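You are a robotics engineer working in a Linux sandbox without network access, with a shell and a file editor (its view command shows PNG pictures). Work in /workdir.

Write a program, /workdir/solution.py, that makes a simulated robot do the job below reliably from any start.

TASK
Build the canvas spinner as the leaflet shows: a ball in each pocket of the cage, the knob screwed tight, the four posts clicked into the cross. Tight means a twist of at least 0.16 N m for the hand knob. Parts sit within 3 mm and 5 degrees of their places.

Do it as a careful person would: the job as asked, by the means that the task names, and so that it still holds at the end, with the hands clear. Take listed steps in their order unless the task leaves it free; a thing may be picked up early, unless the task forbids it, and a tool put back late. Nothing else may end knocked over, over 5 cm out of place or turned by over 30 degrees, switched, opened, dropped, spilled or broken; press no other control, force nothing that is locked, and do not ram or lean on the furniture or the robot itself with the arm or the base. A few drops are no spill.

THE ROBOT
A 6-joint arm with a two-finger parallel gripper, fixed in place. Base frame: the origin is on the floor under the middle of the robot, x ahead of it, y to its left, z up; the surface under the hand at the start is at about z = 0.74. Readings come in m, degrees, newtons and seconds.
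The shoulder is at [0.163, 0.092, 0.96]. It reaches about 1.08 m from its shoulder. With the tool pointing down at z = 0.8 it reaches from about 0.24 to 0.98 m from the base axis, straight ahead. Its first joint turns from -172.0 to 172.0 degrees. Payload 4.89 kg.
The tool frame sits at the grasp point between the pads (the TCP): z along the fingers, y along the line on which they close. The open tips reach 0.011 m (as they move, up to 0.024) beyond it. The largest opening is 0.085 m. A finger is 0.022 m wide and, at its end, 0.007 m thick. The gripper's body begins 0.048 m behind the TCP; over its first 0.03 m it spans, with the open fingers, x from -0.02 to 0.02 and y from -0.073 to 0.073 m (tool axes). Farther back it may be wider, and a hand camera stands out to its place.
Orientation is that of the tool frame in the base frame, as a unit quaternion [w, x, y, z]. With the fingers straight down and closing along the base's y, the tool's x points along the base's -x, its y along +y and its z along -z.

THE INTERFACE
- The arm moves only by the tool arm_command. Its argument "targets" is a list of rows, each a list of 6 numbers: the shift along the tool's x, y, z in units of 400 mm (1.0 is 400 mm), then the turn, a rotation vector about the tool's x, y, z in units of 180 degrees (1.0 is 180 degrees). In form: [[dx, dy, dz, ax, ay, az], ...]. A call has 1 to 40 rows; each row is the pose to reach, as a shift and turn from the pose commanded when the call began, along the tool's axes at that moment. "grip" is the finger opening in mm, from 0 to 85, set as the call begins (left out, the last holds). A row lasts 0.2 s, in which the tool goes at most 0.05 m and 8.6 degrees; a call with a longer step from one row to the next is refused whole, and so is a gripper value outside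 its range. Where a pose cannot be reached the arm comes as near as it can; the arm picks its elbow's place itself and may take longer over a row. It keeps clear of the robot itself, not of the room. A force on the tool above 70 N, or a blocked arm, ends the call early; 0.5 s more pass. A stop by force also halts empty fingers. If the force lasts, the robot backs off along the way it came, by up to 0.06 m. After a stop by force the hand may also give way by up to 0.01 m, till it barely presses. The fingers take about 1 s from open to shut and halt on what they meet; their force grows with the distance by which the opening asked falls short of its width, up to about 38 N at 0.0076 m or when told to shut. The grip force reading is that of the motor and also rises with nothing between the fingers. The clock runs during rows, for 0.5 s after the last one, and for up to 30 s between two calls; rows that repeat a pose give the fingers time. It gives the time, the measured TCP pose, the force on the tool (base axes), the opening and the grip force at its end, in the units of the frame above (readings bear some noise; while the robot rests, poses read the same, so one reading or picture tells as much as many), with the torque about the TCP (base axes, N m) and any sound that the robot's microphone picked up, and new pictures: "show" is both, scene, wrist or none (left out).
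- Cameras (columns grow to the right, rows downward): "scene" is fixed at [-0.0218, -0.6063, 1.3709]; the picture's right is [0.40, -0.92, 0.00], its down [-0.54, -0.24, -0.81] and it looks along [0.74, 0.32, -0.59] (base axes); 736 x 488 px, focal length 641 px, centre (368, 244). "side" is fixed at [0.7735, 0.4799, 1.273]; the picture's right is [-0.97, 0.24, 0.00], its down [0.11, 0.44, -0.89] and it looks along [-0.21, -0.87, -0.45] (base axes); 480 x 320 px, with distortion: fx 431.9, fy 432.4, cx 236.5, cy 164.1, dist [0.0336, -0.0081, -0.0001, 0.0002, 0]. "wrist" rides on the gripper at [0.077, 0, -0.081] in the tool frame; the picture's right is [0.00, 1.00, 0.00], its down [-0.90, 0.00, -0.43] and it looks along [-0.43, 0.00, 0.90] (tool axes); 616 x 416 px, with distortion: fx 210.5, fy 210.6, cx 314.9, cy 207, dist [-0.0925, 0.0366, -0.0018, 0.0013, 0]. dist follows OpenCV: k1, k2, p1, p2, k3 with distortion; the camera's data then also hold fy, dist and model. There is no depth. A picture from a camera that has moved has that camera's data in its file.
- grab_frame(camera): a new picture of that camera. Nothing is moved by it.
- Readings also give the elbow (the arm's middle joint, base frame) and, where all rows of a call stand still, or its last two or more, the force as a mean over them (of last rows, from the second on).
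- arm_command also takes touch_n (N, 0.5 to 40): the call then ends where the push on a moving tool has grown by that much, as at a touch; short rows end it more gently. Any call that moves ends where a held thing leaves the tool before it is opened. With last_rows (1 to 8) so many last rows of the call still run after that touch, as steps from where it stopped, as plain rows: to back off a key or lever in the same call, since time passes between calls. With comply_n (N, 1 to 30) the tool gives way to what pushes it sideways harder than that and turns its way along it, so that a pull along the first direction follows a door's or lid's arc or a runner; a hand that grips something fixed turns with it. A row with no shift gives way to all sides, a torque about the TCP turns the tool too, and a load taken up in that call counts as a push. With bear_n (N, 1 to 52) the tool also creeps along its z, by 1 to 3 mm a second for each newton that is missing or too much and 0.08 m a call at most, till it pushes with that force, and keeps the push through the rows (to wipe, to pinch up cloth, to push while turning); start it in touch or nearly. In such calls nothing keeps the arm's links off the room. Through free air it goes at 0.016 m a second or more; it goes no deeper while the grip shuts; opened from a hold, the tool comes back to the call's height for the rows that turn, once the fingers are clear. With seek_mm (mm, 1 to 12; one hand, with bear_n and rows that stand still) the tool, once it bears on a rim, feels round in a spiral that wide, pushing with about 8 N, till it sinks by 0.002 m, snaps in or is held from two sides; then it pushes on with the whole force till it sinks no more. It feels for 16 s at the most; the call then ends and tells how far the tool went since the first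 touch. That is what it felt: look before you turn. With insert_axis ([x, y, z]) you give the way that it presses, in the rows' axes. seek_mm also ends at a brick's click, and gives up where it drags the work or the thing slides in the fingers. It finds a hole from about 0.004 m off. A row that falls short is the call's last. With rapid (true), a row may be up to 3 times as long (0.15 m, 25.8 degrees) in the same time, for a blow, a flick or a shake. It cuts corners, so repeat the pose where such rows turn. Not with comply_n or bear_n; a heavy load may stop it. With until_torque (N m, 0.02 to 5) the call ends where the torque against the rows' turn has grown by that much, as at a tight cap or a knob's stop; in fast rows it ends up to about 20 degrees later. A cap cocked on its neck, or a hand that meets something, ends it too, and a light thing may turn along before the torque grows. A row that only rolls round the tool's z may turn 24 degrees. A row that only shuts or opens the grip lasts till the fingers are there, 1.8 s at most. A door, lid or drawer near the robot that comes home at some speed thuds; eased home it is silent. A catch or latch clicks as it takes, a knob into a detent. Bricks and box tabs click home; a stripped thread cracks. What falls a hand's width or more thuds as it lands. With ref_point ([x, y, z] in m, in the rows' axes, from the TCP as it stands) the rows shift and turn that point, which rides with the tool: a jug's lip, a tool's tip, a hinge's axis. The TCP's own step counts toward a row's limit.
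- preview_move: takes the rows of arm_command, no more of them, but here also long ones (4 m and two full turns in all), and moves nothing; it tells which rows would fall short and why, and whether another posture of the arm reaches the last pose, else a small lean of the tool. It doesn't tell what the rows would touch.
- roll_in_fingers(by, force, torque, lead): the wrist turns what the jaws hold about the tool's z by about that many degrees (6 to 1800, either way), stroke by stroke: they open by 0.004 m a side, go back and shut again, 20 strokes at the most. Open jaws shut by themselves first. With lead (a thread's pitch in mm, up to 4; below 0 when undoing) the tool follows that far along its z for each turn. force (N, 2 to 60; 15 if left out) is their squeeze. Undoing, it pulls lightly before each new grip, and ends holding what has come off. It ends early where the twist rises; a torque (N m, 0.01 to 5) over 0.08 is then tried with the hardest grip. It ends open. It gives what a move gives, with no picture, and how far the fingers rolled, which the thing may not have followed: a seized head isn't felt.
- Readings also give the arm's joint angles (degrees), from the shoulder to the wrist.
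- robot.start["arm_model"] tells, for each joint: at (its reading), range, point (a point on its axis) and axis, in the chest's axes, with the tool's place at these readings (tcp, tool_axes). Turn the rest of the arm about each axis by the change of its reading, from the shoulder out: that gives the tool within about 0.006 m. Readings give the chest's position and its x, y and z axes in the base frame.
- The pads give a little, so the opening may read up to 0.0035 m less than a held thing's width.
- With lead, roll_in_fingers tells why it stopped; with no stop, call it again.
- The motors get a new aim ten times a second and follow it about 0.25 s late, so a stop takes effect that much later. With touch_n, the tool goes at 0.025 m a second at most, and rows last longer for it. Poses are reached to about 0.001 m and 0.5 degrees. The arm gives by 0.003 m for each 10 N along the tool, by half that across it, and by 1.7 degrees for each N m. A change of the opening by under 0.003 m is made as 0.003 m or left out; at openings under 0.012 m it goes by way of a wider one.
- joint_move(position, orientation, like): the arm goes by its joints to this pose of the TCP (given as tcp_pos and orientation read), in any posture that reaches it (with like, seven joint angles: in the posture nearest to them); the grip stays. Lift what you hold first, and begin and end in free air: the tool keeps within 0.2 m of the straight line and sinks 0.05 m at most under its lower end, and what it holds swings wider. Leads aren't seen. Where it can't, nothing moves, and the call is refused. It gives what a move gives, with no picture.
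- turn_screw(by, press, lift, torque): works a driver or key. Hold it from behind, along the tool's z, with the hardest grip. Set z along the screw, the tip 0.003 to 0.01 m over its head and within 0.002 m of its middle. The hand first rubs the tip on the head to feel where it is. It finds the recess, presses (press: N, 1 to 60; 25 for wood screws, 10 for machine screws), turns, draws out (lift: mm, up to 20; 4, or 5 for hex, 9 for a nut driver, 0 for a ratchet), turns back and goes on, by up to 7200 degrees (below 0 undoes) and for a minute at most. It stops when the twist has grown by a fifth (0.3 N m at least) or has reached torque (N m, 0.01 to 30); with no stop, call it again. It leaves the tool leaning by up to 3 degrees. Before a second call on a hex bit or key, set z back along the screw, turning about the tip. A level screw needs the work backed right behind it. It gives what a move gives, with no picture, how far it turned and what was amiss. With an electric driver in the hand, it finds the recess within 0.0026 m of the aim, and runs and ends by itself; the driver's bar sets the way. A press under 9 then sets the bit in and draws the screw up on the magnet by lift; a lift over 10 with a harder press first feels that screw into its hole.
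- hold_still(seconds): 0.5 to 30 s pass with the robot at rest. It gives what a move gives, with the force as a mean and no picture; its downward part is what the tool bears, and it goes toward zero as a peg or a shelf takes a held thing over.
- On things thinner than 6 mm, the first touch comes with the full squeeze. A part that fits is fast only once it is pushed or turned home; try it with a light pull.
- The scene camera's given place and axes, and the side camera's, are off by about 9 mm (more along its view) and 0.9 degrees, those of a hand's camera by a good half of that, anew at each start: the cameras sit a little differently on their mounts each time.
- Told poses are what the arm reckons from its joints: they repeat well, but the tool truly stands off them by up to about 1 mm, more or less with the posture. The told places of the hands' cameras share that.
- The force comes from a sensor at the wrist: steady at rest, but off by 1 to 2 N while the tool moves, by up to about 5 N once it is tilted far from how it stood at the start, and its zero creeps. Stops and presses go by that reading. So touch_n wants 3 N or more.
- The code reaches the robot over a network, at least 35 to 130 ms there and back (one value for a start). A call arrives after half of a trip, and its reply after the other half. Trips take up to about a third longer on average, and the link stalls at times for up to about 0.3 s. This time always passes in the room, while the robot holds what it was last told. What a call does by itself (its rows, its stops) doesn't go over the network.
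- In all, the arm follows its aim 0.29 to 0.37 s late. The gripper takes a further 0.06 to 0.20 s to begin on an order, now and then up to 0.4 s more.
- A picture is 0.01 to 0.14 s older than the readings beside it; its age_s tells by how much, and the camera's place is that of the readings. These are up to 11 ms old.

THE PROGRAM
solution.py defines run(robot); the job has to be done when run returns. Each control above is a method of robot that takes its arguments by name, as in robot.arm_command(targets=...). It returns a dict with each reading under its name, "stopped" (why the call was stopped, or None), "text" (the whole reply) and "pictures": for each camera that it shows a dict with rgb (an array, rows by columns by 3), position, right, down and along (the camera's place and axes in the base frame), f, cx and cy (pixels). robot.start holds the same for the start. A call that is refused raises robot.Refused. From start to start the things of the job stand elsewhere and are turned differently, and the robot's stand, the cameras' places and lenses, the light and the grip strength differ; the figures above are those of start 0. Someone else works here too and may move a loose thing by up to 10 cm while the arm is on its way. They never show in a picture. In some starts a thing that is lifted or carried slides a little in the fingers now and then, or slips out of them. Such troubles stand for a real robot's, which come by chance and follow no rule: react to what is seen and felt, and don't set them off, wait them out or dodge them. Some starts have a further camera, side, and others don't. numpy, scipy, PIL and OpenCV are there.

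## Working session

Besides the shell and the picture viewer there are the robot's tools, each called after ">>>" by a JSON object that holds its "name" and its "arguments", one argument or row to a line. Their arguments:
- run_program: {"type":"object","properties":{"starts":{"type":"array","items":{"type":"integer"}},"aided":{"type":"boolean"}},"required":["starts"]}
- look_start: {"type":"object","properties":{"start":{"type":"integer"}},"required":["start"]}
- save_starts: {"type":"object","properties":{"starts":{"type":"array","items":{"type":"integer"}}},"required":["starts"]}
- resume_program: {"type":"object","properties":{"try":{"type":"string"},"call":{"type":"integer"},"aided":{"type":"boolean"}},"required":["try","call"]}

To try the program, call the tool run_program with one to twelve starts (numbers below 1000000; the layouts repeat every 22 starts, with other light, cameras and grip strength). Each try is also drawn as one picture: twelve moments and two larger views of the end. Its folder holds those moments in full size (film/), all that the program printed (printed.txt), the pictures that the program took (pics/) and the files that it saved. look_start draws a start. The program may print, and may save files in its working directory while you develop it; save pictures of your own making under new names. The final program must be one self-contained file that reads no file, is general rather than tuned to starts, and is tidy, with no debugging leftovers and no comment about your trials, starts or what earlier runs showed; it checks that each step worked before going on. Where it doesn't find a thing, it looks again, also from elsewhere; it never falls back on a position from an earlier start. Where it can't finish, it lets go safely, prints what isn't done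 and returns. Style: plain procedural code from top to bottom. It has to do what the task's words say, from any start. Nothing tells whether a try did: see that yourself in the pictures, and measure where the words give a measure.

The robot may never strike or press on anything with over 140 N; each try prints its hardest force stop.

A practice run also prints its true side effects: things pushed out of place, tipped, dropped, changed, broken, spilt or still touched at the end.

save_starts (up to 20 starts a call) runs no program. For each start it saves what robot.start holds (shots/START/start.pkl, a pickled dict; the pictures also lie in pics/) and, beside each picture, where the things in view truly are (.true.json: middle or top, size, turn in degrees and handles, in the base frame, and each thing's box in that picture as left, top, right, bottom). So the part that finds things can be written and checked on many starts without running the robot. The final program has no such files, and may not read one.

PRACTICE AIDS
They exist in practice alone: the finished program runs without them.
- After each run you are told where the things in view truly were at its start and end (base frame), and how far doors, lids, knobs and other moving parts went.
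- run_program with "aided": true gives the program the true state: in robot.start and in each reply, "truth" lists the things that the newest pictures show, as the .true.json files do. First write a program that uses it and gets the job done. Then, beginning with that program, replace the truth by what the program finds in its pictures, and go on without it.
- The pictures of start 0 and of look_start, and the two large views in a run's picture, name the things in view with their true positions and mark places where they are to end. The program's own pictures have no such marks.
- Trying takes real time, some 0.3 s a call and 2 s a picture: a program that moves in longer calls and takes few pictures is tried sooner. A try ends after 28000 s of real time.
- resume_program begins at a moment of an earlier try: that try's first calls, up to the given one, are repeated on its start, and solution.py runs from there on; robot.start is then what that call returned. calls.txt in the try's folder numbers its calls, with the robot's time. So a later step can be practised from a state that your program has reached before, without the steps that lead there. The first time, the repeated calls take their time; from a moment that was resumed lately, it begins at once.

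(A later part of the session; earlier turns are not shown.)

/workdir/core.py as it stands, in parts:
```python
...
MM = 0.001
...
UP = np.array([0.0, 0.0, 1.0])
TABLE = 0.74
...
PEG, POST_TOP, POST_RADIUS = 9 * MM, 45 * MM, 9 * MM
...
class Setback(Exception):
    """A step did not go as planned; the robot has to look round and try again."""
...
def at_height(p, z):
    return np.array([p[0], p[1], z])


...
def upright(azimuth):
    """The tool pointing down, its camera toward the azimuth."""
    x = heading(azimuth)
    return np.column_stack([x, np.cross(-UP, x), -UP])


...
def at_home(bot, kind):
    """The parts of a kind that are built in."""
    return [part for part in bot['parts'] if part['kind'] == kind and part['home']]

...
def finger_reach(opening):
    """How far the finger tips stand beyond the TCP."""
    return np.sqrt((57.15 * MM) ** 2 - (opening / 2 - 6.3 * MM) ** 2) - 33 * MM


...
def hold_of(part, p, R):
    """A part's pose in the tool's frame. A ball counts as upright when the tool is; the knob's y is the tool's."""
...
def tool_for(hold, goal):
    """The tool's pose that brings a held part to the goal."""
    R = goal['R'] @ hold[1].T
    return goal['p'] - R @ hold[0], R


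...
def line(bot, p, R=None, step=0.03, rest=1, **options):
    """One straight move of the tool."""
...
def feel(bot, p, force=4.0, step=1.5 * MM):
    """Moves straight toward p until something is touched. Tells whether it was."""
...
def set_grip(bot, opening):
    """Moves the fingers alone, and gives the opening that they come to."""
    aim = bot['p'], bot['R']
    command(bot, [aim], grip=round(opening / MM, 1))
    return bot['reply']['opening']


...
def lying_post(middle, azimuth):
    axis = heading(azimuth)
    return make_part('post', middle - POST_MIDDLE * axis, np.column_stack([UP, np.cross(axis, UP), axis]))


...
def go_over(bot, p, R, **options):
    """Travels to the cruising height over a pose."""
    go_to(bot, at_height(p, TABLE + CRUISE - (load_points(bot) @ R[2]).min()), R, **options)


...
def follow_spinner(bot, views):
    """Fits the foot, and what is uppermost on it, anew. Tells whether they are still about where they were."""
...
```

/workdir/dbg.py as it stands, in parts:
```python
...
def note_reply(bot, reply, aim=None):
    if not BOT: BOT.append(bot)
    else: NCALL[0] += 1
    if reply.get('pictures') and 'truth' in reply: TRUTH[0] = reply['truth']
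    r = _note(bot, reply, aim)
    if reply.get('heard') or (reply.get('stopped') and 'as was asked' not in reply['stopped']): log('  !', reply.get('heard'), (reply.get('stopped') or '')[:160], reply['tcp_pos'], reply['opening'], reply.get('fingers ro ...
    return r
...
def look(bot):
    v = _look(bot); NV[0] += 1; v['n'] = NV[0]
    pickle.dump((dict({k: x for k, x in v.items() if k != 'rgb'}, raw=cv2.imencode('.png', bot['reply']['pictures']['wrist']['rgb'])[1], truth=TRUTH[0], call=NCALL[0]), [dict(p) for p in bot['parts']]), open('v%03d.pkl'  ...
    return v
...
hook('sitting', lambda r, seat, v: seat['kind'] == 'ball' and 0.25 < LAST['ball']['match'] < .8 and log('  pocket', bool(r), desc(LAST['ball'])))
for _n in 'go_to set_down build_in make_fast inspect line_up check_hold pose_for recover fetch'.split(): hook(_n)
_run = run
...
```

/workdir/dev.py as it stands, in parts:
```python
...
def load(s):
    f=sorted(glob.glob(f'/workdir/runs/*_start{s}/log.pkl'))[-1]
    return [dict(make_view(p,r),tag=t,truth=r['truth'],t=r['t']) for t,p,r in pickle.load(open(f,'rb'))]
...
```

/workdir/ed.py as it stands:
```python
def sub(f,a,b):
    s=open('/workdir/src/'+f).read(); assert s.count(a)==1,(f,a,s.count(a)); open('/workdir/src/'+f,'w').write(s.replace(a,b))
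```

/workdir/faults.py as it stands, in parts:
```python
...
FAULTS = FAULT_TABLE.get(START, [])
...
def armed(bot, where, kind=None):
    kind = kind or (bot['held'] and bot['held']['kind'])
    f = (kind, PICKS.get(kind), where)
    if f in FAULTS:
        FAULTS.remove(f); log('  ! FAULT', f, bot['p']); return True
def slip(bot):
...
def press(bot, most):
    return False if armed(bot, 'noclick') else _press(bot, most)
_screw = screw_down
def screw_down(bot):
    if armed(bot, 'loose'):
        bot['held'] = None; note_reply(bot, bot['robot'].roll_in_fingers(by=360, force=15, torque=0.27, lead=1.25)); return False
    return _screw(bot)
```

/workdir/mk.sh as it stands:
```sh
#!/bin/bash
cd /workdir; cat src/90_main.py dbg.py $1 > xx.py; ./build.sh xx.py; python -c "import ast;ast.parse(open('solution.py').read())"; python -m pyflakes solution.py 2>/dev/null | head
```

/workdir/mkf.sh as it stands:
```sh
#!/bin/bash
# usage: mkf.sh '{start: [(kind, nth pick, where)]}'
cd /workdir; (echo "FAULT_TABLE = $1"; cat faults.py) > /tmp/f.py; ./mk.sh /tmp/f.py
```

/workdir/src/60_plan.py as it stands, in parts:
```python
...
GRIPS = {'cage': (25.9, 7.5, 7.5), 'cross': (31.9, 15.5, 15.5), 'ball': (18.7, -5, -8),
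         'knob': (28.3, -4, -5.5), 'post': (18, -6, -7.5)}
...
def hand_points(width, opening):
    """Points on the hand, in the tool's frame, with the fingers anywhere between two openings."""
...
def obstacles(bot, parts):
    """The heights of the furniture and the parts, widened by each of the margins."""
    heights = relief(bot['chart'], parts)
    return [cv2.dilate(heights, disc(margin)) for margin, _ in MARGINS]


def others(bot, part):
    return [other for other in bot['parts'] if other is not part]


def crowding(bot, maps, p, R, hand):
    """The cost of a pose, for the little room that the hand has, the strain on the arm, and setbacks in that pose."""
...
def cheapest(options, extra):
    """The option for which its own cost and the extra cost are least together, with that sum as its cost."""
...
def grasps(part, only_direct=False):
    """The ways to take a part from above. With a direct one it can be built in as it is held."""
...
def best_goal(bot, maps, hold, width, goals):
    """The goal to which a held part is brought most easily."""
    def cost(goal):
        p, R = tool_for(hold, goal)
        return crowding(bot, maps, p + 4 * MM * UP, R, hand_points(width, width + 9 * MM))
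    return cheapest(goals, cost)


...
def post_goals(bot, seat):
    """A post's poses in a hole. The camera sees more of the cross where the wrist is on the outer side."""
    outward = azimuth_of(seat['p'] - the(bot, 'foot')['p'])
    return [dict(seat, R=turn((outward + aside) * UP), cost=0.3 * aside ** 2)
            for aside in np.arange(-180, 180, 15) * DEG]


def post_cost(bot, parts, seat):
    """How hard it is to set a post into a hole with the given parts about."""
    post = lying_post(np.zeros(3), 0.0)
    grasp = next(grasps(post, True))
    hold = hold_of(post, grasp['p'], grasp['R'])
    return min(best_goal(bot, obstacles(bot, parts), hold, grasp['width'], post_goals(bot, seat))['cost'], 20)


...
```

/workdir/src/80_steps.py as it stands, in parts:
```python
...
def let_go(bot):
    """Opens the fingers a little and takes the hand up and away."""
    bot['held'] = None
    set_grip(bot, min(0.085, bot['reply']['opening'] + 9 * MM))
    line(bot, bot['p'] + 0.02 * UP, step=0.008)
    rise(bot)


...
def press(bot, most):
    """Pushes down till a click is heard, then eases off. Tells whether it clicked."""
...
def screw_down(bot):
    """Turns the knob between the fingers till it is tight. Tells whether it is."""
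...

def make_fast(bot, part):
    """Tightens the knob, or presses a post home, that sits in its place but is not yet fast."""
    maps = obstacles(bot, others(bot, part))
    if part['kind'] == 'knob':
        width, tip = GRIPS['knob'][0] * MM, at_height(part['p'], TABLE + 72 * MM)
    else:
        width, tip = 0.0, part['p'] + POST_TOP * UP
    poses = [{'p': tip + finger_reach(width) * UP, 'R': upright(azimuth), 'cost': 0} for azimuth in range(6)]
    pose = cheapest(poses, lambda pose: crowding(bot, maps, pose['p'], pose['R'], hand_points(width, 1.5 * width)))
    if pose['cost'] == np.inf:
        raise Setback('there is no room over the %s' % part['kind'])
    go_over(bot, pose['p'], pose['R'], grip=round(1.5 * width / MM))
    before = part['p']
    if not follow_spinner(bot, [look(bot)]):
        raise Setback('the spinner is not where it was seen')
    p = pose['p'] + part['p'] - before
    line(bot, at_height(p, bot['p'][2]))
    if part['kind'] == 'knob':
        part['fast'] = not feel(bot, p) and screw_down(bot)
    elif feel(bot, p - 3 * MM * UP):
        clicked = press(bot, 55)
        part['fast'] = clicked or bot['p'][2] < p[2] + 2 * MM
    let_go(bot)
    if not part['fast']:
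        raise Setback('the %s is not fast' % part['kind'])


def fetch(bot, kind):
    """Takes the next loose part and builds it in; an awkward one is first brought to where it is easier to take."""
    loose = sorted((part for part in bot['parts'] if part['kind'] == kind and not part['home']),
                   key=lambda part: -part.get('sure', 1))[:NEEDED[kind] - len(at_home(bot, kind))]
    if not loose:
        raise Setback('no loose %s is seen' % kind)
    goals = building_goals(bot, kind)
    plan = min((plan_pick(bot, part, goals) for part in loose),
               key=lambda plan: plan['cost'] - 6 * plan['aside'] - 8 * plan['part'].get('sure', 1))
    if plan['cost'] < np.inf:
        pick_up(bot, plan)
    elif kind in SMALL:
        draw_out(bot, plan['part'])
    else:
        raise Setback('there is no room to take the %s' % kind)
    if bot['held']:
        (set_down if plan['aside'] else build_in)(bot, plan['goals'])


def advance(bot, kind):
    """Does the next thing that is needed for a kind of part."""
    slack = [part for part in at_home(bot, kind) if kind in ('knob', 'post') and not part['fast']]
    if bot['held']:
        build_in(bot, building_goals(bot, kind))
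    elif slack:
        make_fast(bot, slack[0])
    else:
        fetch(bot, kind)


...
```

```bash
cd /workdir; cat x5.py; ls runs | tail -30; grep -n "" runs/020_start243/log.txt | tail -42 | cut -c1-200
```

```text
import pickle
def run(robot):
    st=pickle.load(open('/workdir/shots/4/start.pkl','rb'))
    bot={'robot':robot,'arm':arm_sizes(st),'sounds':[],'held':None,'parts':[]}; note_reply(bot,robot.start)
    def rep(tag):
        r=line(bot,bot['p'],rest=2,show='wrist'); y={t['name']:t.get('yaw') for t in r['truth']}
        print(tag,'Mz',r['moment'][2],'az %.1f'%(azimuth_of(tool_pose(r)[1][:,0])/DEG),y.get('hand knob'),y.get('spinner foot'),y.get('spinner cross'),r.get('heard') or '',[s for s in bot['sounds'] if s])
    rep('open'); set_grip(bot,0); rep('shut')
    for k in range(14):
        line(bot,bot['p'],turn(-UP*1.5*DEG)@bot['R']); rep(k)
016_start235
017_start225
017_start236
017_start237
017_start238
017_start239
017_start240
017_start241
017_start242
018_start238
018_start240
018_start241
018_start243
018_start244
018_start245
018_start246
018_start247
019_start243
019_start245
019_start248
019_start249
019_start250
019_start251
020_start243
020_start245
020_start248
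020_start252
020_start253
020_start254
020_start255
127: 333  923.6 1704  spinner v90 True foot m0.88/43 e[-0.9  0.9  0. ] t0 cross m0.90/50 e[-1.   0.2 -0.5] t2
128: 338  931.1 1744 SETBACK in make_fast the post is not fast view 90 [0.0161, 0.7141, 0.8707] 0.0099
129: 347  949.7 1769  spinner v94 True foot m0.93/292 e[-1.   0.7  0. ] t0 cross m0.82/314 e[-1.   0.3 -0.2] t0
130: 347  949.7 1769  seats post 3 e[-0.5  0.9 -1.5] t0
131: 347  949.7 1782 stock v94 foH0.93 caH0.85 baH0.00 baH0.00 baH0.00 baH0.00 baH0.00 crH0.86 knH0.00 poH0.00 poH0.00 poH0.00 bo0.85 po0.76 foot [0.051  0.7947 0.74  ]
132: 349  966.3 1809  spinner v95 True foot m0.79/63 e[-1.1  0.6  0. ] t0 cross m0.60/75 e[-0.   0.6 -0.9] t2
133: 354  974.0 1839 SETBACK in make_fast the post is not fast view 95 [0.0182, 0.7136, 0.8696] 0.0099
134: 364  994.3 1866  spinner v99 True foot m0.89/294 e[-1.7  0.1  0. ] t0 cross m0.83/224 e[-1.4 -0.2 -0.2] t0
135: 364  994.3 1867  seats post 3 e[-0.6  0.  -1.5] t0
136: 364  994.3 1879 stock v99 foH0.93 caH0.85 baH0.00 baH0.00 baH0.00 baH0.00 baH0.00 crH0.86 knH0.00 poH0.00 poH0.00 poH0.00 bo0.86 po0.70 foot [0.0503 0.7941 0.74  ]
137: 366 1012.8 1911  spinner v100 False foot m0.92/52 e[-1.   0.9  0. ] t0 cross m0.18/11 e[-0.5  0.9 -0.9] t2
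138: 366 1012.8 1911 SETBACK in make_fast the spinner is not where it was seen view 100 [0.0194, 0.7172, 0.8544] 0.0
139: 377 1036.0 1960  spinner v104 True foot m0.84/293 e[-1.2  0.6  0. ] t0 cross m0.66/377 e[-0.4  0.3 -0. ] t0
140: 377 1036.0 1961  seats post 3 e[-0.7  0.8 -1.5] t0
141: 377 1036.0 1977 stock v104 foH0.93 caH0.85 baH0.00 baH0.00 baH0.00 baH0.00 baH0.00 crH0.86 knH0.00 poH0.00 poH0.00 poH0.00 bo0.82 po0.70 foot [0.0508 0.7946 0.74  ]
142: 379 1058.0 2011  spinner v105 True foot m0.97/35 e[-0.7  1.2  0. ] t0 cross m0.79/34 e[-0.3  0.6 -0.9] t2
143: 384 1065.5 2052 SETBACK in make_fast the post is not fast view 105 [0.006, 0.7195, 0.8701] 0.0099
144: 393 1085.8 2078  spinner v109 True foot m0.85/241 e[-0.7  1.1  0. ] t0 cross m0.87/257 e[-0.2  0.7 -0. ] t0
145: 393 1085.8 2078  seats post 3 e[-0.8  1.1 -1.5] t0
146: 393 1085.8 2095 stock v109 foH0.93 caH0.85 baH0.00 baH0.00 baH0.00 baH0.00 baH0.00 crH0.86 knH0.00 poH0.00 poH0.00 poH0.00 bo0.90 po0.75 foot [0.0513 0.7951 0.74  ]
147: 395 1106.3 2124  spinner v110 True foot m0.79/43 e[-0.9  0.6  0. ] t0 cross m0.58/62 e[-0.8 -0.  -0.4] t2
148: 400 1113.4 2155 SETBACK in make_fast the post is not fast view 110 [0.0126, 0.7164, 0.8702] 0.0099
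149: 409 1131.3 2178  spinner v114 True foot m0.72/262 e[-1.4  1.2  0. ] t0 cross m0.60/262 e[-1.2  0.2  0.2] t0
150: 409 1131.3 2178  seats post 3 e[-1.2  0.3 -1.5] t0
151: 409 1131.3 2194 stock v114 foH0.93 caH0.85 baH0.00 baH0.00 baH0.00 baH0.00 baH0.00 crH0.86 knH0.00 poH0.00 poH0.00 poH0.00 bo0.85 po0.67 foot [0.0506 0.7952 0.74  ]
152: 411 1153.5 2223  spinner v115 True foot m0.92/61 e[-1.1  0.9  0. ] t0 cross m0.79/29 e[-0.8  0.1 -0.9] t2
153: 435 1185.8 2410  pressed False steps 20
154: 437 1189.1 2422 PLAN post [0.1674 0.6781 0.749 ] cost 1.1  w18 tilt 32
155: 439 1192.0 2426  near v116 post m0.71/82 e[-0.  -0.5  0. ] t90
156: 444 1204.4 2441  picked v117 post m0.66/87 e[-0.1  0.6  0. ] t90 op 0.0175 38.9 
157: 446 1210.4 2452  held v118 post m0.76/45 e[-0.   0.5  0.1] t0 slid [-1.2  0.1 -0.9] [ 0.  -0.8  0.1]
158: 446 1210.4 2452  spinner v118 True foot m0.76/29 e[-0.2  0.8  0. ] t0 cross m0.63/68 e[ 0.3  0.  -0.2] t0
159: 448 1212.7 2456  held v119 post m0.82/44 e[ 0.1  0.7 -0. ] t1 slid [-0.2  0.  -0. ] [ 0.  -0.2  0. ]
160: 448 1212.7 2456  spinner v119 True foot m0.91/22 e[-0.4  1.   0. ] t0 cross m0.88/81 e[ 0.5 -0.  -0.1] t0
161: 451 1218.1 2466  held v120 post m0.80/44 e[ 0.   0.1 -0.1] t1 slid [ 0.1 -0.2 -0.2] [-0.   0.1 -0.1]
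162: 451 1218.1 2466  spinner v120 True foot m0.87/38 e[-0.2  0.5  0. ] t0 cross m0.87/76 e[ 0.4 -0.3 -0.3] t0
163: 454 1225.2 2484  lowered tries 1 off [0.  0.  0.8]
164: 464 1237.9 2555   ! snap  [0.1485, 0.7578, 0.8153] 0.0175 
165: 465 1239.8 2566  pressed True steps 8
166: 470 1247.2 2577  spinner v122 True foot m0.93/86 e[-1.   0.6  0. ] t0 cross m0.87/103 e[-1.   0.  -0.1] t0
167: 470 1247.2 2577  seats post 4 e[-0.6 -0.2 -1.5] t0
168: 471 1249.1 2579 END cpu 149 views 122
```

```bash
cd /workdir && sed -n 100,127p runs/020_start243/log.txt | cut -c1-200; ls runs/020_start243/s*.pkl; cat dev.py | head -80; cat xlib.py | head -30; sed -n 325,335p runs/020_start243/calls.txt | cut -c1-150
```

```text
 267  785.8 1425  pressed True steps 9
 272  793.9 1439  spinner v75 True foot m0.94/86 e[-1.2  0.6  0. ] t0 cross m0.87/144 e[-1.   0.9 -0.1] t0
 272  793.9 1439  seats post 1 e[-0.9  0.8  0.5] t0
 272  793.9 1439 PLAN post [0.3287 0.7241 0.749 ] cost 2.2  w18 tilt 32
 274  799.2 1446  near v76 post m0.77/82 e[-0.4  0.4  0. ] t90
 279  811.6 1463  picked v77 post m0.67/86 e[-0.9  1.   0. ] t90 op 0.0179 38.3 
 281  817.7 1474  held v78 post m0.82/44 e[-1.5 -0.6  0.1] t0 slid [-1.5 -0.  -1.3] [-0.  -1.1 -0. ]
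 281  817.7 1474  spinner v78 True foot m0.91/23 e[-1.9 -0.2  0. ] t0 cross m0.76/85 e[-2.   0.3 -0.3] t0
 284  823.1 1483  held v79 post m0.66/44 e[-2.1  0.  -0. ] t1 slid [-0.2  0.  -0.8] [ 0.  -0.5  0. ]
 284  823.1 1483  spinner v79 True foot m1.00/22 e[-2.2 -0.1  0. ] t0 cross m0.78/83 e[-2.2  0.2 -0.3] t0
 287  830.5 1502  lowered tries 1 off [0.  0.  0.6]
 298  844.3 1564   ! snap  [-0.0423, 0.8319, 0.8164] 0.0179 
 299  846.1 1572  pressed True steps 9
 304  853.6 1582  spinner v81 True foot m0.95/86 e[-1.2  0.6  0. ] t0 cross m0.91/95 e[-1.   1.  -0.1] t0
 304  853.6 1582  seats post 2 e[-0.6 -0.2  0.5] t0
 304  853.6 1582 PLAN post [0.057  0.6535 0.749 ] cost 1.4  w18 tilt 32
 306  856.7 1586  near v82 post m0.89/82 e[ 0.5  1.  -0. ] t90
 311  869.0 1602  picked v83 post m0.62/86 e[ 0.5  0.3 -0. ] t90 op 0.0175 38.4 
 313  874.3 1612  held v84 post m0.89/45 e[-1.7  1.2  0.3] t1 slid [-1.9 -0.  -1. ] [-0.  -0.9 -0. ]
 313  874.3 1612  spinner v84 True foot m0.95/20 e[-2.4  1.2  0. ] t0 cross m0.89/54 e[-2.5  1.2 -0.2] t0
 316  879.7 1621  held v85 post m0.80/44 e[-1.8  1.2  0.2] t1 slid [-0.5 -0.  -0.6] [-0.  -0.5 -0. ]
 316  879.7 1621  spinner v85 True foot m0.96/23 e[-2.7  1.1  0. ] t0 cross m0.77/56 e[-3.   1.1 -0.2] t0
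 317  880.9 1623   ! FAULT ('post', 6, 'over') [-0.011   0.7251  0.8367]
 320  885.1 1632 SETBACK in check_hold the post slipped out of the fingers view 85 [-0.0108, 0.7243, 0.8367] 0.0
 331  906.8 1663  spinner v89 True foot m0.85/286 e[-0.9  0.7  0. ] t0 cross m0.67/402 e[-0.2  0.8 -0. ] t0
 331  906.8 1664  seats post 3 e[-0.2  1.2 -1.5] t0
 331  906.8 1676 stock v89 foH0.93 caH0.85 baH0.00 baH0.00 baH0.00 baH0.00 baH0.00 crH0.86 knH0.00 poH0.00 poH0.00 poH0.00 bo0.80 po0.75 foot [0.0511 0.7947 0.74  ]
 333  923.6 1704  spinner v90 True foot m0.88/43 e[-0.9  0.9  0. ] t0 cross m0.90/50 e[-1.   0.2 -0.5] t2
runs/020_start243/s032.pkl
runs/020_start243/s052.pkl
runs/020_start243/s070.pkl
runs/020_start243/s088.pkl
runs/020_start243/s106.pkl
runs/020_start243/s124.pkl
runs/020_start243/s142.pkl
runs/020_start243/s160.pkl
runs/020_start243/s182.pkl
runs/020_start243/s204.pkl
runs/020_start243/s216.pkl
runs/020_start243/s228.pkl
runs/020_start243/s240.pkl
runs/020_start243/s272.pkl
runs/020_start243/s304.pkl
runs/020_start243/s331.pkl
runs/020_start243/s347.pkl
runs/020_start243/s364.pkl
runs/020_start243/s377.pkl
runs/020_start243/s393.pkl
runs/020_start243/s409.pkl
runs/020_start243/s437.pkl
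from core import *
import pickle,glob,json
np.set_printoptions(precision=4,suppress=True,linewidth=200)
def draw(view,parts,box=None,S=4,gamma=0.8):
    im=(np.clip(view['rgb']/1.5,0,1)**gamma*255).astype(np.uint8)[...,::-1]
    if box is None: x0,y0,x1,y1=0,0,im.shape[1],im.shape[0]
    elif np.isscalar(box):
        c=project(view,parts[0]['p']).astype(int); x0,y0,x1,y1=c[0]-box//2,c[1]-box//2,c[0]+box//2,c[1]+box//2
    else: x0,y0,x1,y1=box
    im=cv2.copyMakeBorder(im,500,500,500,500,cv2.BORDER_CONSTANT)[y0+500:y1+500,x0+500:x1+500]
    im=cv2.resize(im,None,fx=S,fy=S,interpolation=cv2.INTER_CUBIC)
    for p in parts:
        if p['kind']=='ball':
            w=unit(view['eye']-p['p']); a=unit(np.cross(w,[1,0,0])); px=project(view,p['p']+circle(BALL_RADIUS,24)@np.array([a,np.cross(w,a),w]))
        else: px=outline(p,view)[1]
        for u in (px-[x0,y0]+0.5)*S-0.5: cv2.circle(im,(int(u[0]*4),int(u[1]*4)),5,(0,255,0),-1,cv2.LINE_AA,2)
    return im
def sheet(ims,cols,out='/workdir/v/a.png'):
    h=max(i.shape[0] for i in ims);w=max(i.shape[1] for i in ims)
    M=np.zeros(((len(ims)+cols-1)//cols*h,cols*w,3),np.uint8)
    for k,i in enumerate(ims): M[k//cols*h:k//cols*h+i.shape[0],k%cols*w:k%cols*w+i.shape[1]]=i
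    cv2.imwrite(out,M)
def lying(c,az):
    a=heading(az); return make_part('post',np.array(c)-a*0.0225,np.column_stack([UP,np.cross(a,UP),a]))
def load(s):
    f=sorted(glob.glob(f'/workdir/runs/*_start{s}/log.pkl'))[-1]
    return [dict(make_view(p,r),tag=t,truth=r['truth'],t=r['t']) for t,p,r in pickle.load(open(f,'rb'))]
def calibrated(s):
    V=load(s); H=V[:8]
    P=[spots(k,H,V[0]['tool'][0],.5,1)[0] for k in('cage','cross','board')]
    m,P,q=fit_mount(P,H,np.zeros(6),(10,8,6,4,3,2))
    P=spots('foot',H,V[0]['tool'][0],.35,1)+P
    m1,_,q=fit_mount(P[1:],V[:12],m,(4,3,2,2)); m3,_,q=fit_mount(P[1:3],V[:12],m,(4,3,2,2))
    mount,P2,q=fit_mount(P[1:3],V[:16],m,(4,3,2,2)); print(s,((m1-mount)*1000).round(1),((m3-mount)*1000).round(1))
    P=[fit(p,V[8:12],LYING) for p in P]
    for v in V: correct_view(v,mount)
    T=[]
    for v in V:
        for t in v['truth']:
            if t['name'] in('steel ball','canvas post','hand knob') and all(flat_gap(t['centre'],np.array(o['centre']))>.01 for o in T): T.append(t)
    return V,P,T
SETS=(0,4,5,14,23,24,28,31,33,34,39,41,43)
def data(s):
    V,P,T=pickle.load(open(f'/workdir/v/d{s}.pkl','rb'))
    for v in V: v['rgb']=v['rgb'].astype(np.float32); v['clear']=v['clear'].astype(np.float32); v['in the way']=[]
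    for p in P: p['home']=False
    return V,P,T

def mapim(bot,half=.4,S=2):
    ch=bot['chart']; h=np.sqrt(np.clip(relief(ch,bot['parts'])/.15,0,1))*255; im=np.dstack([h]*3).astype(np.uint8); im[~ch['table']&(h==0)]=(70,0,0)
    for p in bot['parts']:
        if p['kind'] in SMALL:
            a,b=cells(ch,points_of(p,surface(p['kind']))); im[a,b]={'post':(0,0,255),'ball':(255,255,0),'knob':(0,200,0)}[p['kind']]
    i,j=cells(ch,the(bot,'foot')['p']); n=int(half/MAP_CELL); a,b=cells(ch,the(bot,'foot')['p']-.38*unit(the(bot,'foot')['p']*[1,1,0])); cv2.circle(im,(int(b),int(a)),5,(0,255,255),-1)
    return cv2.resize(im[i-n:i+n,j-n:j+n],None,fx=S,fy=S,interpolation=cv2.INTER_NEAREST)

def rdir(r):
    return sorted(glob.glob(f'/workdir/runs/{r}' if isinstance(r,str) else f'/workdir/runs/*_start{r}'))[-1]
def rv(r,n):
    v,P=pickle.load(open(rdir(r)+'/v%03d.pkl'%n,'rb')); rgb=cv2.imdecode(v['raw'],1).astype(np.float32); v['rgb']=rgb/table_colour(rgb).astype(np.float32); return v,P
def rbot(r,call):
    d=rdir(r); f=[f for f in sorted(glob.glob(d+'/s[0-9]*.pkl')) if int(f[-7:-4])<=call][-1]
    b=pickle.load(open(f,'rb')); b['chart']=pickle.load(open(d+'/chart.pkl','rb')); b.setdefault('mishaps',[]); return b

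import pickle
np.set_printoptions(precision=4,suppress=True,linewidth=200)
STD={'stopped','text','t','tcp_pos','orientation','wrist_force','mean force','moment','opening','grasp_force','joint angles','elbow',"joints allow a turn about the tool's z of",'chest position','chest axes','truth','pictures'}
def say(bot,tag,*a):
    r=bot['reply']
    print(tag,r['t'],r['tcp_pos'],'F',r.get('mean force') or r['wrist_force'],'M',r['moment'],'op',r['opening'],r['grasp_force'],(r['stopped'] or '')[:200],{k:v for k,v in r.items() if k not in STD} or '',*a)
def tru(bot,name):
    return [t for t in bot['reply']['truth'] if t['name']==name]
def xbot(robot,s=8):
    st=pickle.load(open(f'/workdir/shots/{s}/start.pkl','rb'))
    bot={'robot':robot,'arm':arm_sizes(st),'sounds':[],'mount':np.load(f'/workdir/m{s}.npy')}
    note_reply(bot,robot.start); return bot
SAVED=[]
def keep(v,tag):
    SAVED.append((tag,v)); pickle.dump(SAVED,open('views.pkl','wb')); return v
def both(bot):
    r=command(bot,[(bot['p'],bot['R'])],show='both'); return r
325 893.6 s arm_command
326 897.2 s arm_command
327 898.0 s arm_command
328 901.6 s arm_command
329 902.5 s arm_command
330 905.9 s arm_command
331 906.8 s arm_command
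332 922.7 s arm_command
333 923.6 s arm_command
334 924.8 s arm_command
335 925.9 s arm_command
```

```bash
cd /workdir && python - <<'E'
from ed import sub
s=open('src/80_steps.py').read()
a=s.index('def make_fast'); b=s.index('def fetch')
new='''def reach_built_in(bot, part, p, R, opening):
    """Brings the open fingers round a part that sits in the spinner."""
    go_over(bot, p, R, grip=round(opening / MM))
    before = part['p']
    if not follow_spinner(bot, [look(bot)]):
        raise Setback('the spinner is not where it was seen')
    p = p + part['p'] - before
    line(bot, at_height(p, bot['p'][2]))
    if feel(bot, p, step=3 * MM):
        raise Setback('the fingers met something over the %s' % part['kind'])


def tighten(bot, knob):
    """Screws down a knob that sits on the stud but is not yet tight."""
    maps = obstacles(bot, others(bot, knob))
    width = GRIPS['knob'][0] * MM
    p = at_height(knob['p'], TABLE + 72 * MM + finger_reach(width))
    pose = cheapest([{'R': upright(azimuth), 'cost': 0} for azimuth in range(6)],
                    lambda pose: crowding(bot, maps, p, pose['R'], hand_points(width, 1.5 * width)))
    if pose['cost'] == np.inf:
        raise Setback('there is no room over the knob')
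    reach_built_in(bot, knob, p, pose['R'], 1.5 * width)
    knob['fast'] = screw_down(bot)
    let_go(bot)
    if not knob['fast']:
        raise Setback('the knob is not tight')


def try_post(bot, post):
    """Grips and presses a post that stands in its hole. With no click, a light pull tries it; a loose one is held."""
    hold, width = post_hold()
    goal = best_goal(bot, obstacles(bot, others(bot, post)), hold, width + 5 * MM, post_goals(bot, post))
    if goal['cost'] == np.inf:
        raise Setback('there is no room over the post')
    reach_built_in(bot, post, *tool_for(hold, goal), width + 14 * MM)
    if abs(set_grip(bot, 0) - width) > 2.5 * MM:
        raise Setback('the fingers did not close on the post')
    post['fast'] = press(bot, 50) or feel(bot, bot['p'] + (PEG + 3 * MM) * UP, 3.0, MM)
    if post['fast']:
        let_go(bot)
    else:
        post['home'] = False
        bot.update(held=post, hold=hold, width=width, origin=goal)


'''
s=s[:a]+new+s[b:]
s=s.replace("        make_fast(bot, slack[0])","        (tighten if kind == 'knob' else try_post)(bot, slack[0])")
open('src/80_steps.py','w').write(s)
sub('src/60_plan.py','''def post_cost(bot, parts, seat):
    """How hard it is to set a post into a hole with the given parts about."""
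    post = lying_post(np.zeros(3), 0.0)
    grasp = next(grasps(post, True))
    hold = hold_of(post, grasp['p'], grasp['R'])
    return min(best_goal(bot, obstacles(bot, parts), hold, grasp['width'], post_goals(bot, seat))['cost'], 20)
''','''def post_hold():
    """How a post sits in the fingers when it is built in, and their opening."""
    post = lying_post(np.zeros(3), 0.0)
    grasp = next(grasps(post, True))
    return hold_of(post, grasp['p'], grasp['R']), grasp['width']


def post_cost(bot, parts, seat):
    """How hard it is to set a post into a hole with the given parts about."""
    return min(best_goal(bot, obstacles(bot, parts), *post_hold(), post_goals(bot, seat))['cost'], 20)
''')
sub('dbg.py',"build_in make_fast inspect","build_in tighten try_post reach_built_in inspect")
E
cat > x6.py <<'E'
_unused=run
def run(robot):
    st=pickle.load(open('/workdir/runs/020_start243/s331.pkl','rb'))
    bot=dict(st,robot=robot,chart=pickle.load(open('/workdir/runs/020_start243/chart.pkl','rb'))); note_reply(bot,robot.start)
    def rep(tag):
        r=line(bot,bot['p'],rest=2,show='both')
        print(tag,r['tcp_pos'],r['mean force'],r['opening'],[(t['name'][:9],np.round(t['centre'],4).tolist(),t['tilt']) for t in r['truth'] if t['name'] in('canvas post','spinner foot') and t['centre'][2]>.76],r.get('heard') or '')
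    loose=[p for p in at_home(bot,'post') if not p['fast']][0]; fast=[p for p in at_home(bot,'post') if p['fast']][0]
    rep('start')
    try_post(bot,loose); print('loose ->',loose['fast'],bot['held'] is not None); rep('after')
    if bot['held']: advance(bot,'post'); rep('rebuilt')
    fast=[p for p in at_home(bot,'post') if p['fast']][0]
    hold, width = post_hold()
    goal = best_goal(bot, obstacles(bot, others(bot, fast)), hold, width + 5 * MM, post_goals(bot, fast))
    reach_built_in(bot, fast, *tool_for(hold, goal), width + 14 * MM); rep('open'); set_grip(bot,0); rep('shut')
    p0=bot['p']
    for k in range(5): line(bot,bot['p']+MM*UP); rep(k)
    line(bot,p0); rep('back'); print(press(bot,50)); rep('pressed'); print(feel(bot,bot['p']+12*MM*UP,3.0,MM)); rep('felt'); let_go(bot); rep('end')
E
./mk.sh x6.py
```

```text
Traceback (most recent call last):
  File "<stdin>", line 53, in <module>
  File "/workdir/ed.py", line 2, in sub
    s=open('/workdir/src/'+f).read(); assert s.count(a)==1,(f,a,s.count(a)); open('/workdir/src/'+f,'w').write(s.replace(a,b))
      ~~~~^^^^^^^^^^^^^^^^^^^
FileNotFoundError: [Errno 2] No such file or directory: '/workdir/src/src/60_plan.py'
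```

>>> {"name": "resume_program", "arguments": {
  "try": "020_start243",
  "call": 331,
  "aided": true
}}

```text
start 243: the program crashed; ended at 907 s after 0 calls; force stops 0; side effects: none; picture: runs/021_start243/film.png
truly, at the start (base frame, m): spinner foot middle [0.052, 0.794, 0.778], turned -40.0 degrees; ball cage middle [-0.126, 0.686, 0.748], turned 71.0 degrees; spinner cross middle [0.006, 0.509, 0.752], turned 144.0 degrees; steel ball middle [0.117, 0.906, 0.762], turned -48.0 degrees; steel ball middle [0.158, 0.709, 0.749], turned 105.0 degrees; steel ball middle [0.24, 0.693, 0.749], turned 35.0 degrees; steel ball middle [0.202, 0.65, 0.749], turned -27.0 degrees; steel ball middle [0.39, 0.759, 0.749], turned 9.0 degrees; hand knob middle [0.165, 0.621, 0.747], turned 6.0 degrees; canvas post middle [0.329, 0.72, 0.749], turned -79.0 degrees; canvas post middle [-0.004, 0.909, 0.749], turned 171.0 degrees; canvas post middle [0.089, 0.977, 0.749], turned -87.0 degrees; canvas post middle [0.425, 0.806, 0.749], turned 143.0 degrees
truly, at the end (base frame, m): spinner foot middle [0.052, 0.794, 0.778], turned -40.0 degrees; ball cage middle [0.052, 0.794, 0.77], turned 70.0 degrees; spinner cross middle [0.051, 0.794, 0.793], turned 156.0 degrees; steel ball middle [0.027, 0.762, 0.771], turned -84.0 degrees; steel ball middle [0.052, 0.835, 0.771], turned 74.0 degrees; steel ball middle [0.014, 0.807, 0.771], turned 17.0 degrees; steel ball middle [0.09, 0.807, 0.771], turned -11.0 degrees; steel ball middle [0.075, 0.761, 0.771], turned -32.0 degrees; hand knob middle [0.052, 0.794, 0.813], turned -10.0 degrees; canvas post middle [-0.027, 0.829, 0.808], turned -159.0 degrees; canvas post middle [0.016, 0.715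, 0.81], turned 166.0 degrees; canvas post middle [0.167, 0.675, 0.749], turned -1.0 degrees; canvas post middle [0.087, 0.872, 0.808], turned -18.0 degrees; spinner leaflet middle [-0.145, 0.966, 0.873], turned 45.0 degrees; parts board middle [0.218, 0.853, 0.746], turned 50.0 degrees; blue cloth middle [0.263, 1.065, 0.757], its own corners [[0.238, 1.076, 0.741], [0.284, 1.181, 0.763], [0.218, 1.049, 0.767], [0.224, 0.95, 0.742]], 31% lying open
truly, parts that move: top sink unit drawer slides from 0 (shut) to 475 (open) mm: 0 at the start, 0 to 0 on the way, 0 at the end
Traceback (most recent call last):
  File "solution.py", line 1883, in <module>
    for _n in 'go_to set_down build_in make_fast inspect line_up check_hold pose_for recover fetch'.split(): hook(_n)
                                                                                                             ~~~~^^^^
  File "solution.py", line 1850, in hook
    f = globals()[name]
        ~~~~~~~~~^^^^^^
KeyError: 'make_fast'
```

```bash
cd /workdir && python - <<'E'
from ed import sub
sub('60_plan.py','''def post_cost(bot, parts, seat):
    """How hard it is to set a post into a hole with the given parts about."""
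    post = lying_post(np.zeros(3), 0.0)
    grasp = next(grasps(post, True))
    hold = hold_of(post, grasp['p'], grasp['R'])
    return min(best_goal(bot, obstacles(bot, parts), hold, grasp['width'], post_goals(bot, seat))['cost'], 20)
''','''def post_hold():
    """How a post sits in the fingers when it is built in, and their opening."""
    post = lying_post(np.zeros(3), 0.0)
    grasp = next(grasps(post, True))
    return hold_of(post, grasp['p'], grasp['R']), grasp['width']


def post_cost(bot, parts, seat):
    """How hard it is to set a post into a hole with the given parts about."""
    return min(best_goal(bot, obstacles(bot, parts), *post_hold(), post_goals(bot, seat))['cost'], 20)
''')
sub('../dbg.py',"build_in make_fast inspect","build_in tighten try_post reach_built_in inspect")
E
./mk.sh x6.py; grep -c try_post solution.py; python -c "import solution" && echo ok; rm -f log.txt
```

```text
4
ok
```

>>> {"name": "resume_program", "arguments": {
  "try": "020_start243",
  "call": 331,
  "aided": true
}}

```text
start 243: the program ran to its end; ended at 984 s after 54 calls; force stops 0; side effects: none; picture: runs/022_start243/film.png
truly, at the start (base frame, m): spinner foot middle [0.052, 0.794, 0.778], turned -40.0 degrees; ball cage middle [-0.126, 0.686, 0.748], turned 71.0 degrees; spinner cross middle [0.006, 0.509, 0.752], turned 144.0 degrees; steel ball middle [0.117, 0.906, 0.762], turned -48.0 degrees; steel ball middle [0.158, 0.709, 0.749], turned 105.0 degrees; steel ball middle [0.24, 0.693, 0.749], turned 35.0 degrees; steel ball middle [0.202, 0.65, 0.749], turned -27.0 degrees; steel ball middle [0.39, 0.759, 0.749], turned 9.0 degrees; hand knob middle [0.165, 0.621, 0.747], turned 6.0 degrees; canvas post middle [0.329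, 0.72, 0.749], turned -79.0 degrees; canvas post middle [-0.004, 0.909, 0.749], turned 171.0 degrees; canvas post middle [0.089, 0.977, 0.749], turned -87.0 degrees; canvas post middle [0.425, 0.806, 0.749], turned 143.0 degrees
truly, at the end (base frame, m): spinner foot middle [0.052, 0.794, 0.778], turned -40.0 degrees; ball cage middle [0.052, 0.794, 0.77], turned 70.0 degrees; spinner cross middle [0.051, 0.794, 0.793], turned 157.0 degrees; steel ball middle [0.027, 0.761, 0.771], turned -84.0 degrees; steel ball middle [0.052, 0.835, 0.771], turned 74.0 degrees; steel ball middle [0.091, 0.807, 0.771], turned -11.0 degrees; steel ball middle [0.075, 0.761, 0.771], turned -32.0 degrees; hand knob middle [0.052, 0.794, 0.813], turned -10.0 degrees; canvas post middle [-0.028, 0.828, 0.808], turned -158.0 degrees; canvas post middle [0.017, 0.715, 0.808], turned 167.0 degrees; canvas post middle [0.167, 0.675, 0.749], turned -1.0 degrees; canvas post middle [0.085, 0.873, 0.808], turned -17.0 degrees; parts board middle [0.218, 0.853, 0.746], turned 50.0 degrees; spinner leaflet middle [-0.145, 0.966, 0.873], turned 45.0 degrees; blue cloth middle [0.263, 1.065, 0.757], its own corners [[0.238, 1.076, 0.741], [0.284, 1.181, 0.763], [0.218, 1.049, 0.767], [0.224, 0.95, 0.742]], 31% lying open; yellow t-shirt middle [0.421, 0.939, 0.762], its own corners (two of the hem, then the upper outer ends) [[0.401, 0.887, 0.743], [0.419, 0.946, 0.742], [0.487, 0.919, 0.741], [0.308, 0.99, 0.741]], the middle of its top edge [0.428, 0.996, 0.742], 22% lying open
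0.086, 0.873, 0.808], 0)] 
open [0.1058, 0.8697, 0.8191] [-0.74, -0.16, -1.67] 0.0323 [('spinner f', [0.052, 0.794, 0.778], 0), ('canvas po', [-0.027, 0.829, 0.808], 0), ('canvas po', [0.016, 0.715, 0.808], 0), ('canvas po', [0.086, 0.873, 0.808], 0)] 
shut [0.1059, 0.8697, 0.8192] [-0.79, -0.23, -1.72] 0.0175 [('spinner f', [0.052, 0.794, 0.778], 0), ('canvas po', [-0.027, 0.829, 0.808], 0), ('canvas po', [0.017, 0.716, 0.808], 0), ('canvas po', [0.086, 0.873, 0.808], 0)] 
0 [0.1059, 0.8696, 0.8196] [-0.88, -0.51, -1.75] 0.0175 [('spinner f', [0.052, 0.794, 0.778], 0), ('canvas po', [-0.027, 0.829, 0.808], 0), ('canvas po', [0.017, 0.716, 0.808], 0), ('canvas po', [0.086, 0.873, 0.809], 0)] 
1 [0.1054, 0.8694, 0.8203] [-0.92, -1.33, -2.68] 0.0175 [('spinner f', [0.052, 0.794, 0.778], 0), ('canvas po', [-0.027, 0.829, 0.808], 1), ('canvas po', [0.017, 0.716, 0.808], 1), ('canvas po', [0.086, 0.873, 0.809], 0)] 
2 [0.1053, 0.8695, 0.8214] [-1.21, -2.88, -6.2] 0.0175 [('spinner f', [0.052, 0.794, 0.778], 0), ('canvas po', [-0.028, 0.829, 0.809], 1), ('canvas po', [0.017, 0.715, 0.808], 1), ('canvas po', [0.086, 0.873, 0.81], 1)] 
3 [0.1053, 0.8695, 0.8214] [-1.33, -2.96, -6.23] 0.0175 [('spinner f', [0.052, 0.794, 0.778], 0), ('canvas po', [-0.028, 0.829, 0.809], 1), ('canvas po', [0.017, 0.715, 0.808], 1), ('canvas po', [0.086, 0.873, 0.811], 1)] 
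4 [0.1048, 0.8696, 0.822] [-1.23, -2.71, -8.5] 0.0175 [('spinner f', [0.052, 0.794, 0.778], 0), ('canvas po', [-0.028, 0.828, 0.809], 1), ('canvas po', [0.017, 0.715, 0.807], 1), ('canvas po', [0.085, 0.873, 0.811], 1)] 
back [0.1051, 0.8696, 0.821] [-1.55, -3.58, -4.05] 0.0175 [('spinner f', [0.052, 0.794, 0.778], 0), ('canvas po', [-0.028, 0.828, 0.809], 1), ('canvas po', [0.017, 0.715, 0.808], 1), ('canvas po', [0.085, 0.873, 0.81], 1)] 
False
pressed [0.106, 0.8698, 0.8196] [-1.5, -1.34, -5.47] 0.0175 [('spinner f', [0.052, 0.794, 0.778], 0), ('canvas po', [-0.027, 0.829, 0.808], 0), ('canvas po', [0.017, 0.716, 0.808], 0), ('canvas po', [0.086, 0.873, 0.809], 0)] 
True
felt [0.1053, 0.8697, 0.8215] [-0.57, -0.56, -4.5] 0.0175 [('spinner f', [0.052, 0.794, 0.778], 0), ('canvas po', [-0.028, 0.828, 0.809], 1), ('canvas po', [0.017, 0.715, 0.808], 1), ('canvas po', [0.086, 0.873, 0.81], 1)] 
end [0.1058, 0.8704, 0.8696] [-0.52, 0.44, -2.79] 0.0262 [('spinner f', [0.052, 0.794, 0.778], 0), ('canvas po', [-0.028, 0.828, 0.808], 0), ('canvas po', [0.017, 0.715, 0.808], 0), ('canvas po', [0.085, 0.873, 0.808], 0)]
```

```bash
cd /workdir && head -5 runs/022_start243/printed.txt | cut -c1-330; cat runs/022_start243/log.txt | cut -c1-170
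```

```text
start [0.004, 0.8598, 0.98] [1.28, -1.86, -0.87] 0.0851 [('spinner f', [0.052, 0.794, 0.778], 0), ('canvas po', [-0.027, 0.829, 0.808], 0), ('canvas po', [0.016, 0.715, 0.81], 0), ('canvas po', [0.087, 0.872, 0.808], 0)] 
loose -> True False
after [0.0225, 0.6976, 0.8703] [1.32, -3.78, -3.05] 0.0262 [('spinner f', [0.052, 0.794, 0.778], 0), ('canvas po', [-0.027, 0.829, 0.808], 0), ('canvas po', [0.016, 0.715, 0.808], 0), ('canvas po', [0.086, 0.873, 0.808], 0)] 
open [0.1058, 0.8697, 0.8191] [-0.74, -0.16, -1.67] 0.0323 [('spinner f', [0.052, 0.794, 0.778], 0), ('canvas po', [-0.027, 0.829, 0.808], 0), ('canvas po', [0.016, 0.715, 0.808], 0), ('canvas po', [0.086, 0.873, 0.808], 0)] 
shut [0.1059, 0.8697, 0.8192] [-0.79, -0.23, -1.72] 0.0175 [('spinner f', [0.052, 0.794, 0.778], 0), ('canvas po', [-0.027, 0.829, 0.808], 0), ('canvas po', [0.017, 0.716, 0.808], 0), ('canvas po', [0.086, 0.873, 0.808], 0)] 
   3  911.5    8  spinner v1 True foot m0.88/33 e[-0.7 -0.8  0. ] t0 cross m0.81/73 e[ 0.1 -0.8 -0.3] t0
  15  928.7   80   ! snap  [0.0234, 0.697, 0.8154] 0.0179 
  16  930.6   90  pressed True steps 8
  22  939.8  103  spinner v2 True foot m0.88/33 e[0.3 0.2 0. ] t0 cross m0.84/44 e[ 1.1  0.1 -0.4] t0
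  47  974.0  230  pressed False steps 6
```

```bash
cd /workdir && python - <<'E'
from ed import sub
sub('../faults.py',"""    if f in FAULTS:
""","""    if f not in FAULTS: f = (kind, 0, where)
    if f in FAULTS:
""")
sub('../faults.py',"armed(bot, 'noclick')","armed(bot, 'noclick', 'post')")
sub('../faults.py',"armed(bot, 'loose')","armed(bot, 'loose', 'knob')")
E
./mkf.sh "{256:[('post',0,'noclick'),('post',0,'noclick'),('knob',0,'loose')],257:[('post',0,'over'),('post',0,'over'),('ball',2,'near')],258:[('post',0,'noclick'),('post',0,'over'),('knob',0,'over')],259:[('ball',1,'lift'),('ball',4,'over'),('post',0,'over')]}"; python -c "import solution" && echo ok; rm -f log.txt
```

```text
Traceback (most recent call last):
  File "<string>", line 1, in <module>
    import solution
  File "/workdir/solution.py", line 1896, in <module>
    START = int(os.getcwd().split('start')[-1].split('/')[0])
ValueError: invalid literal for int() with base 10: ''
```

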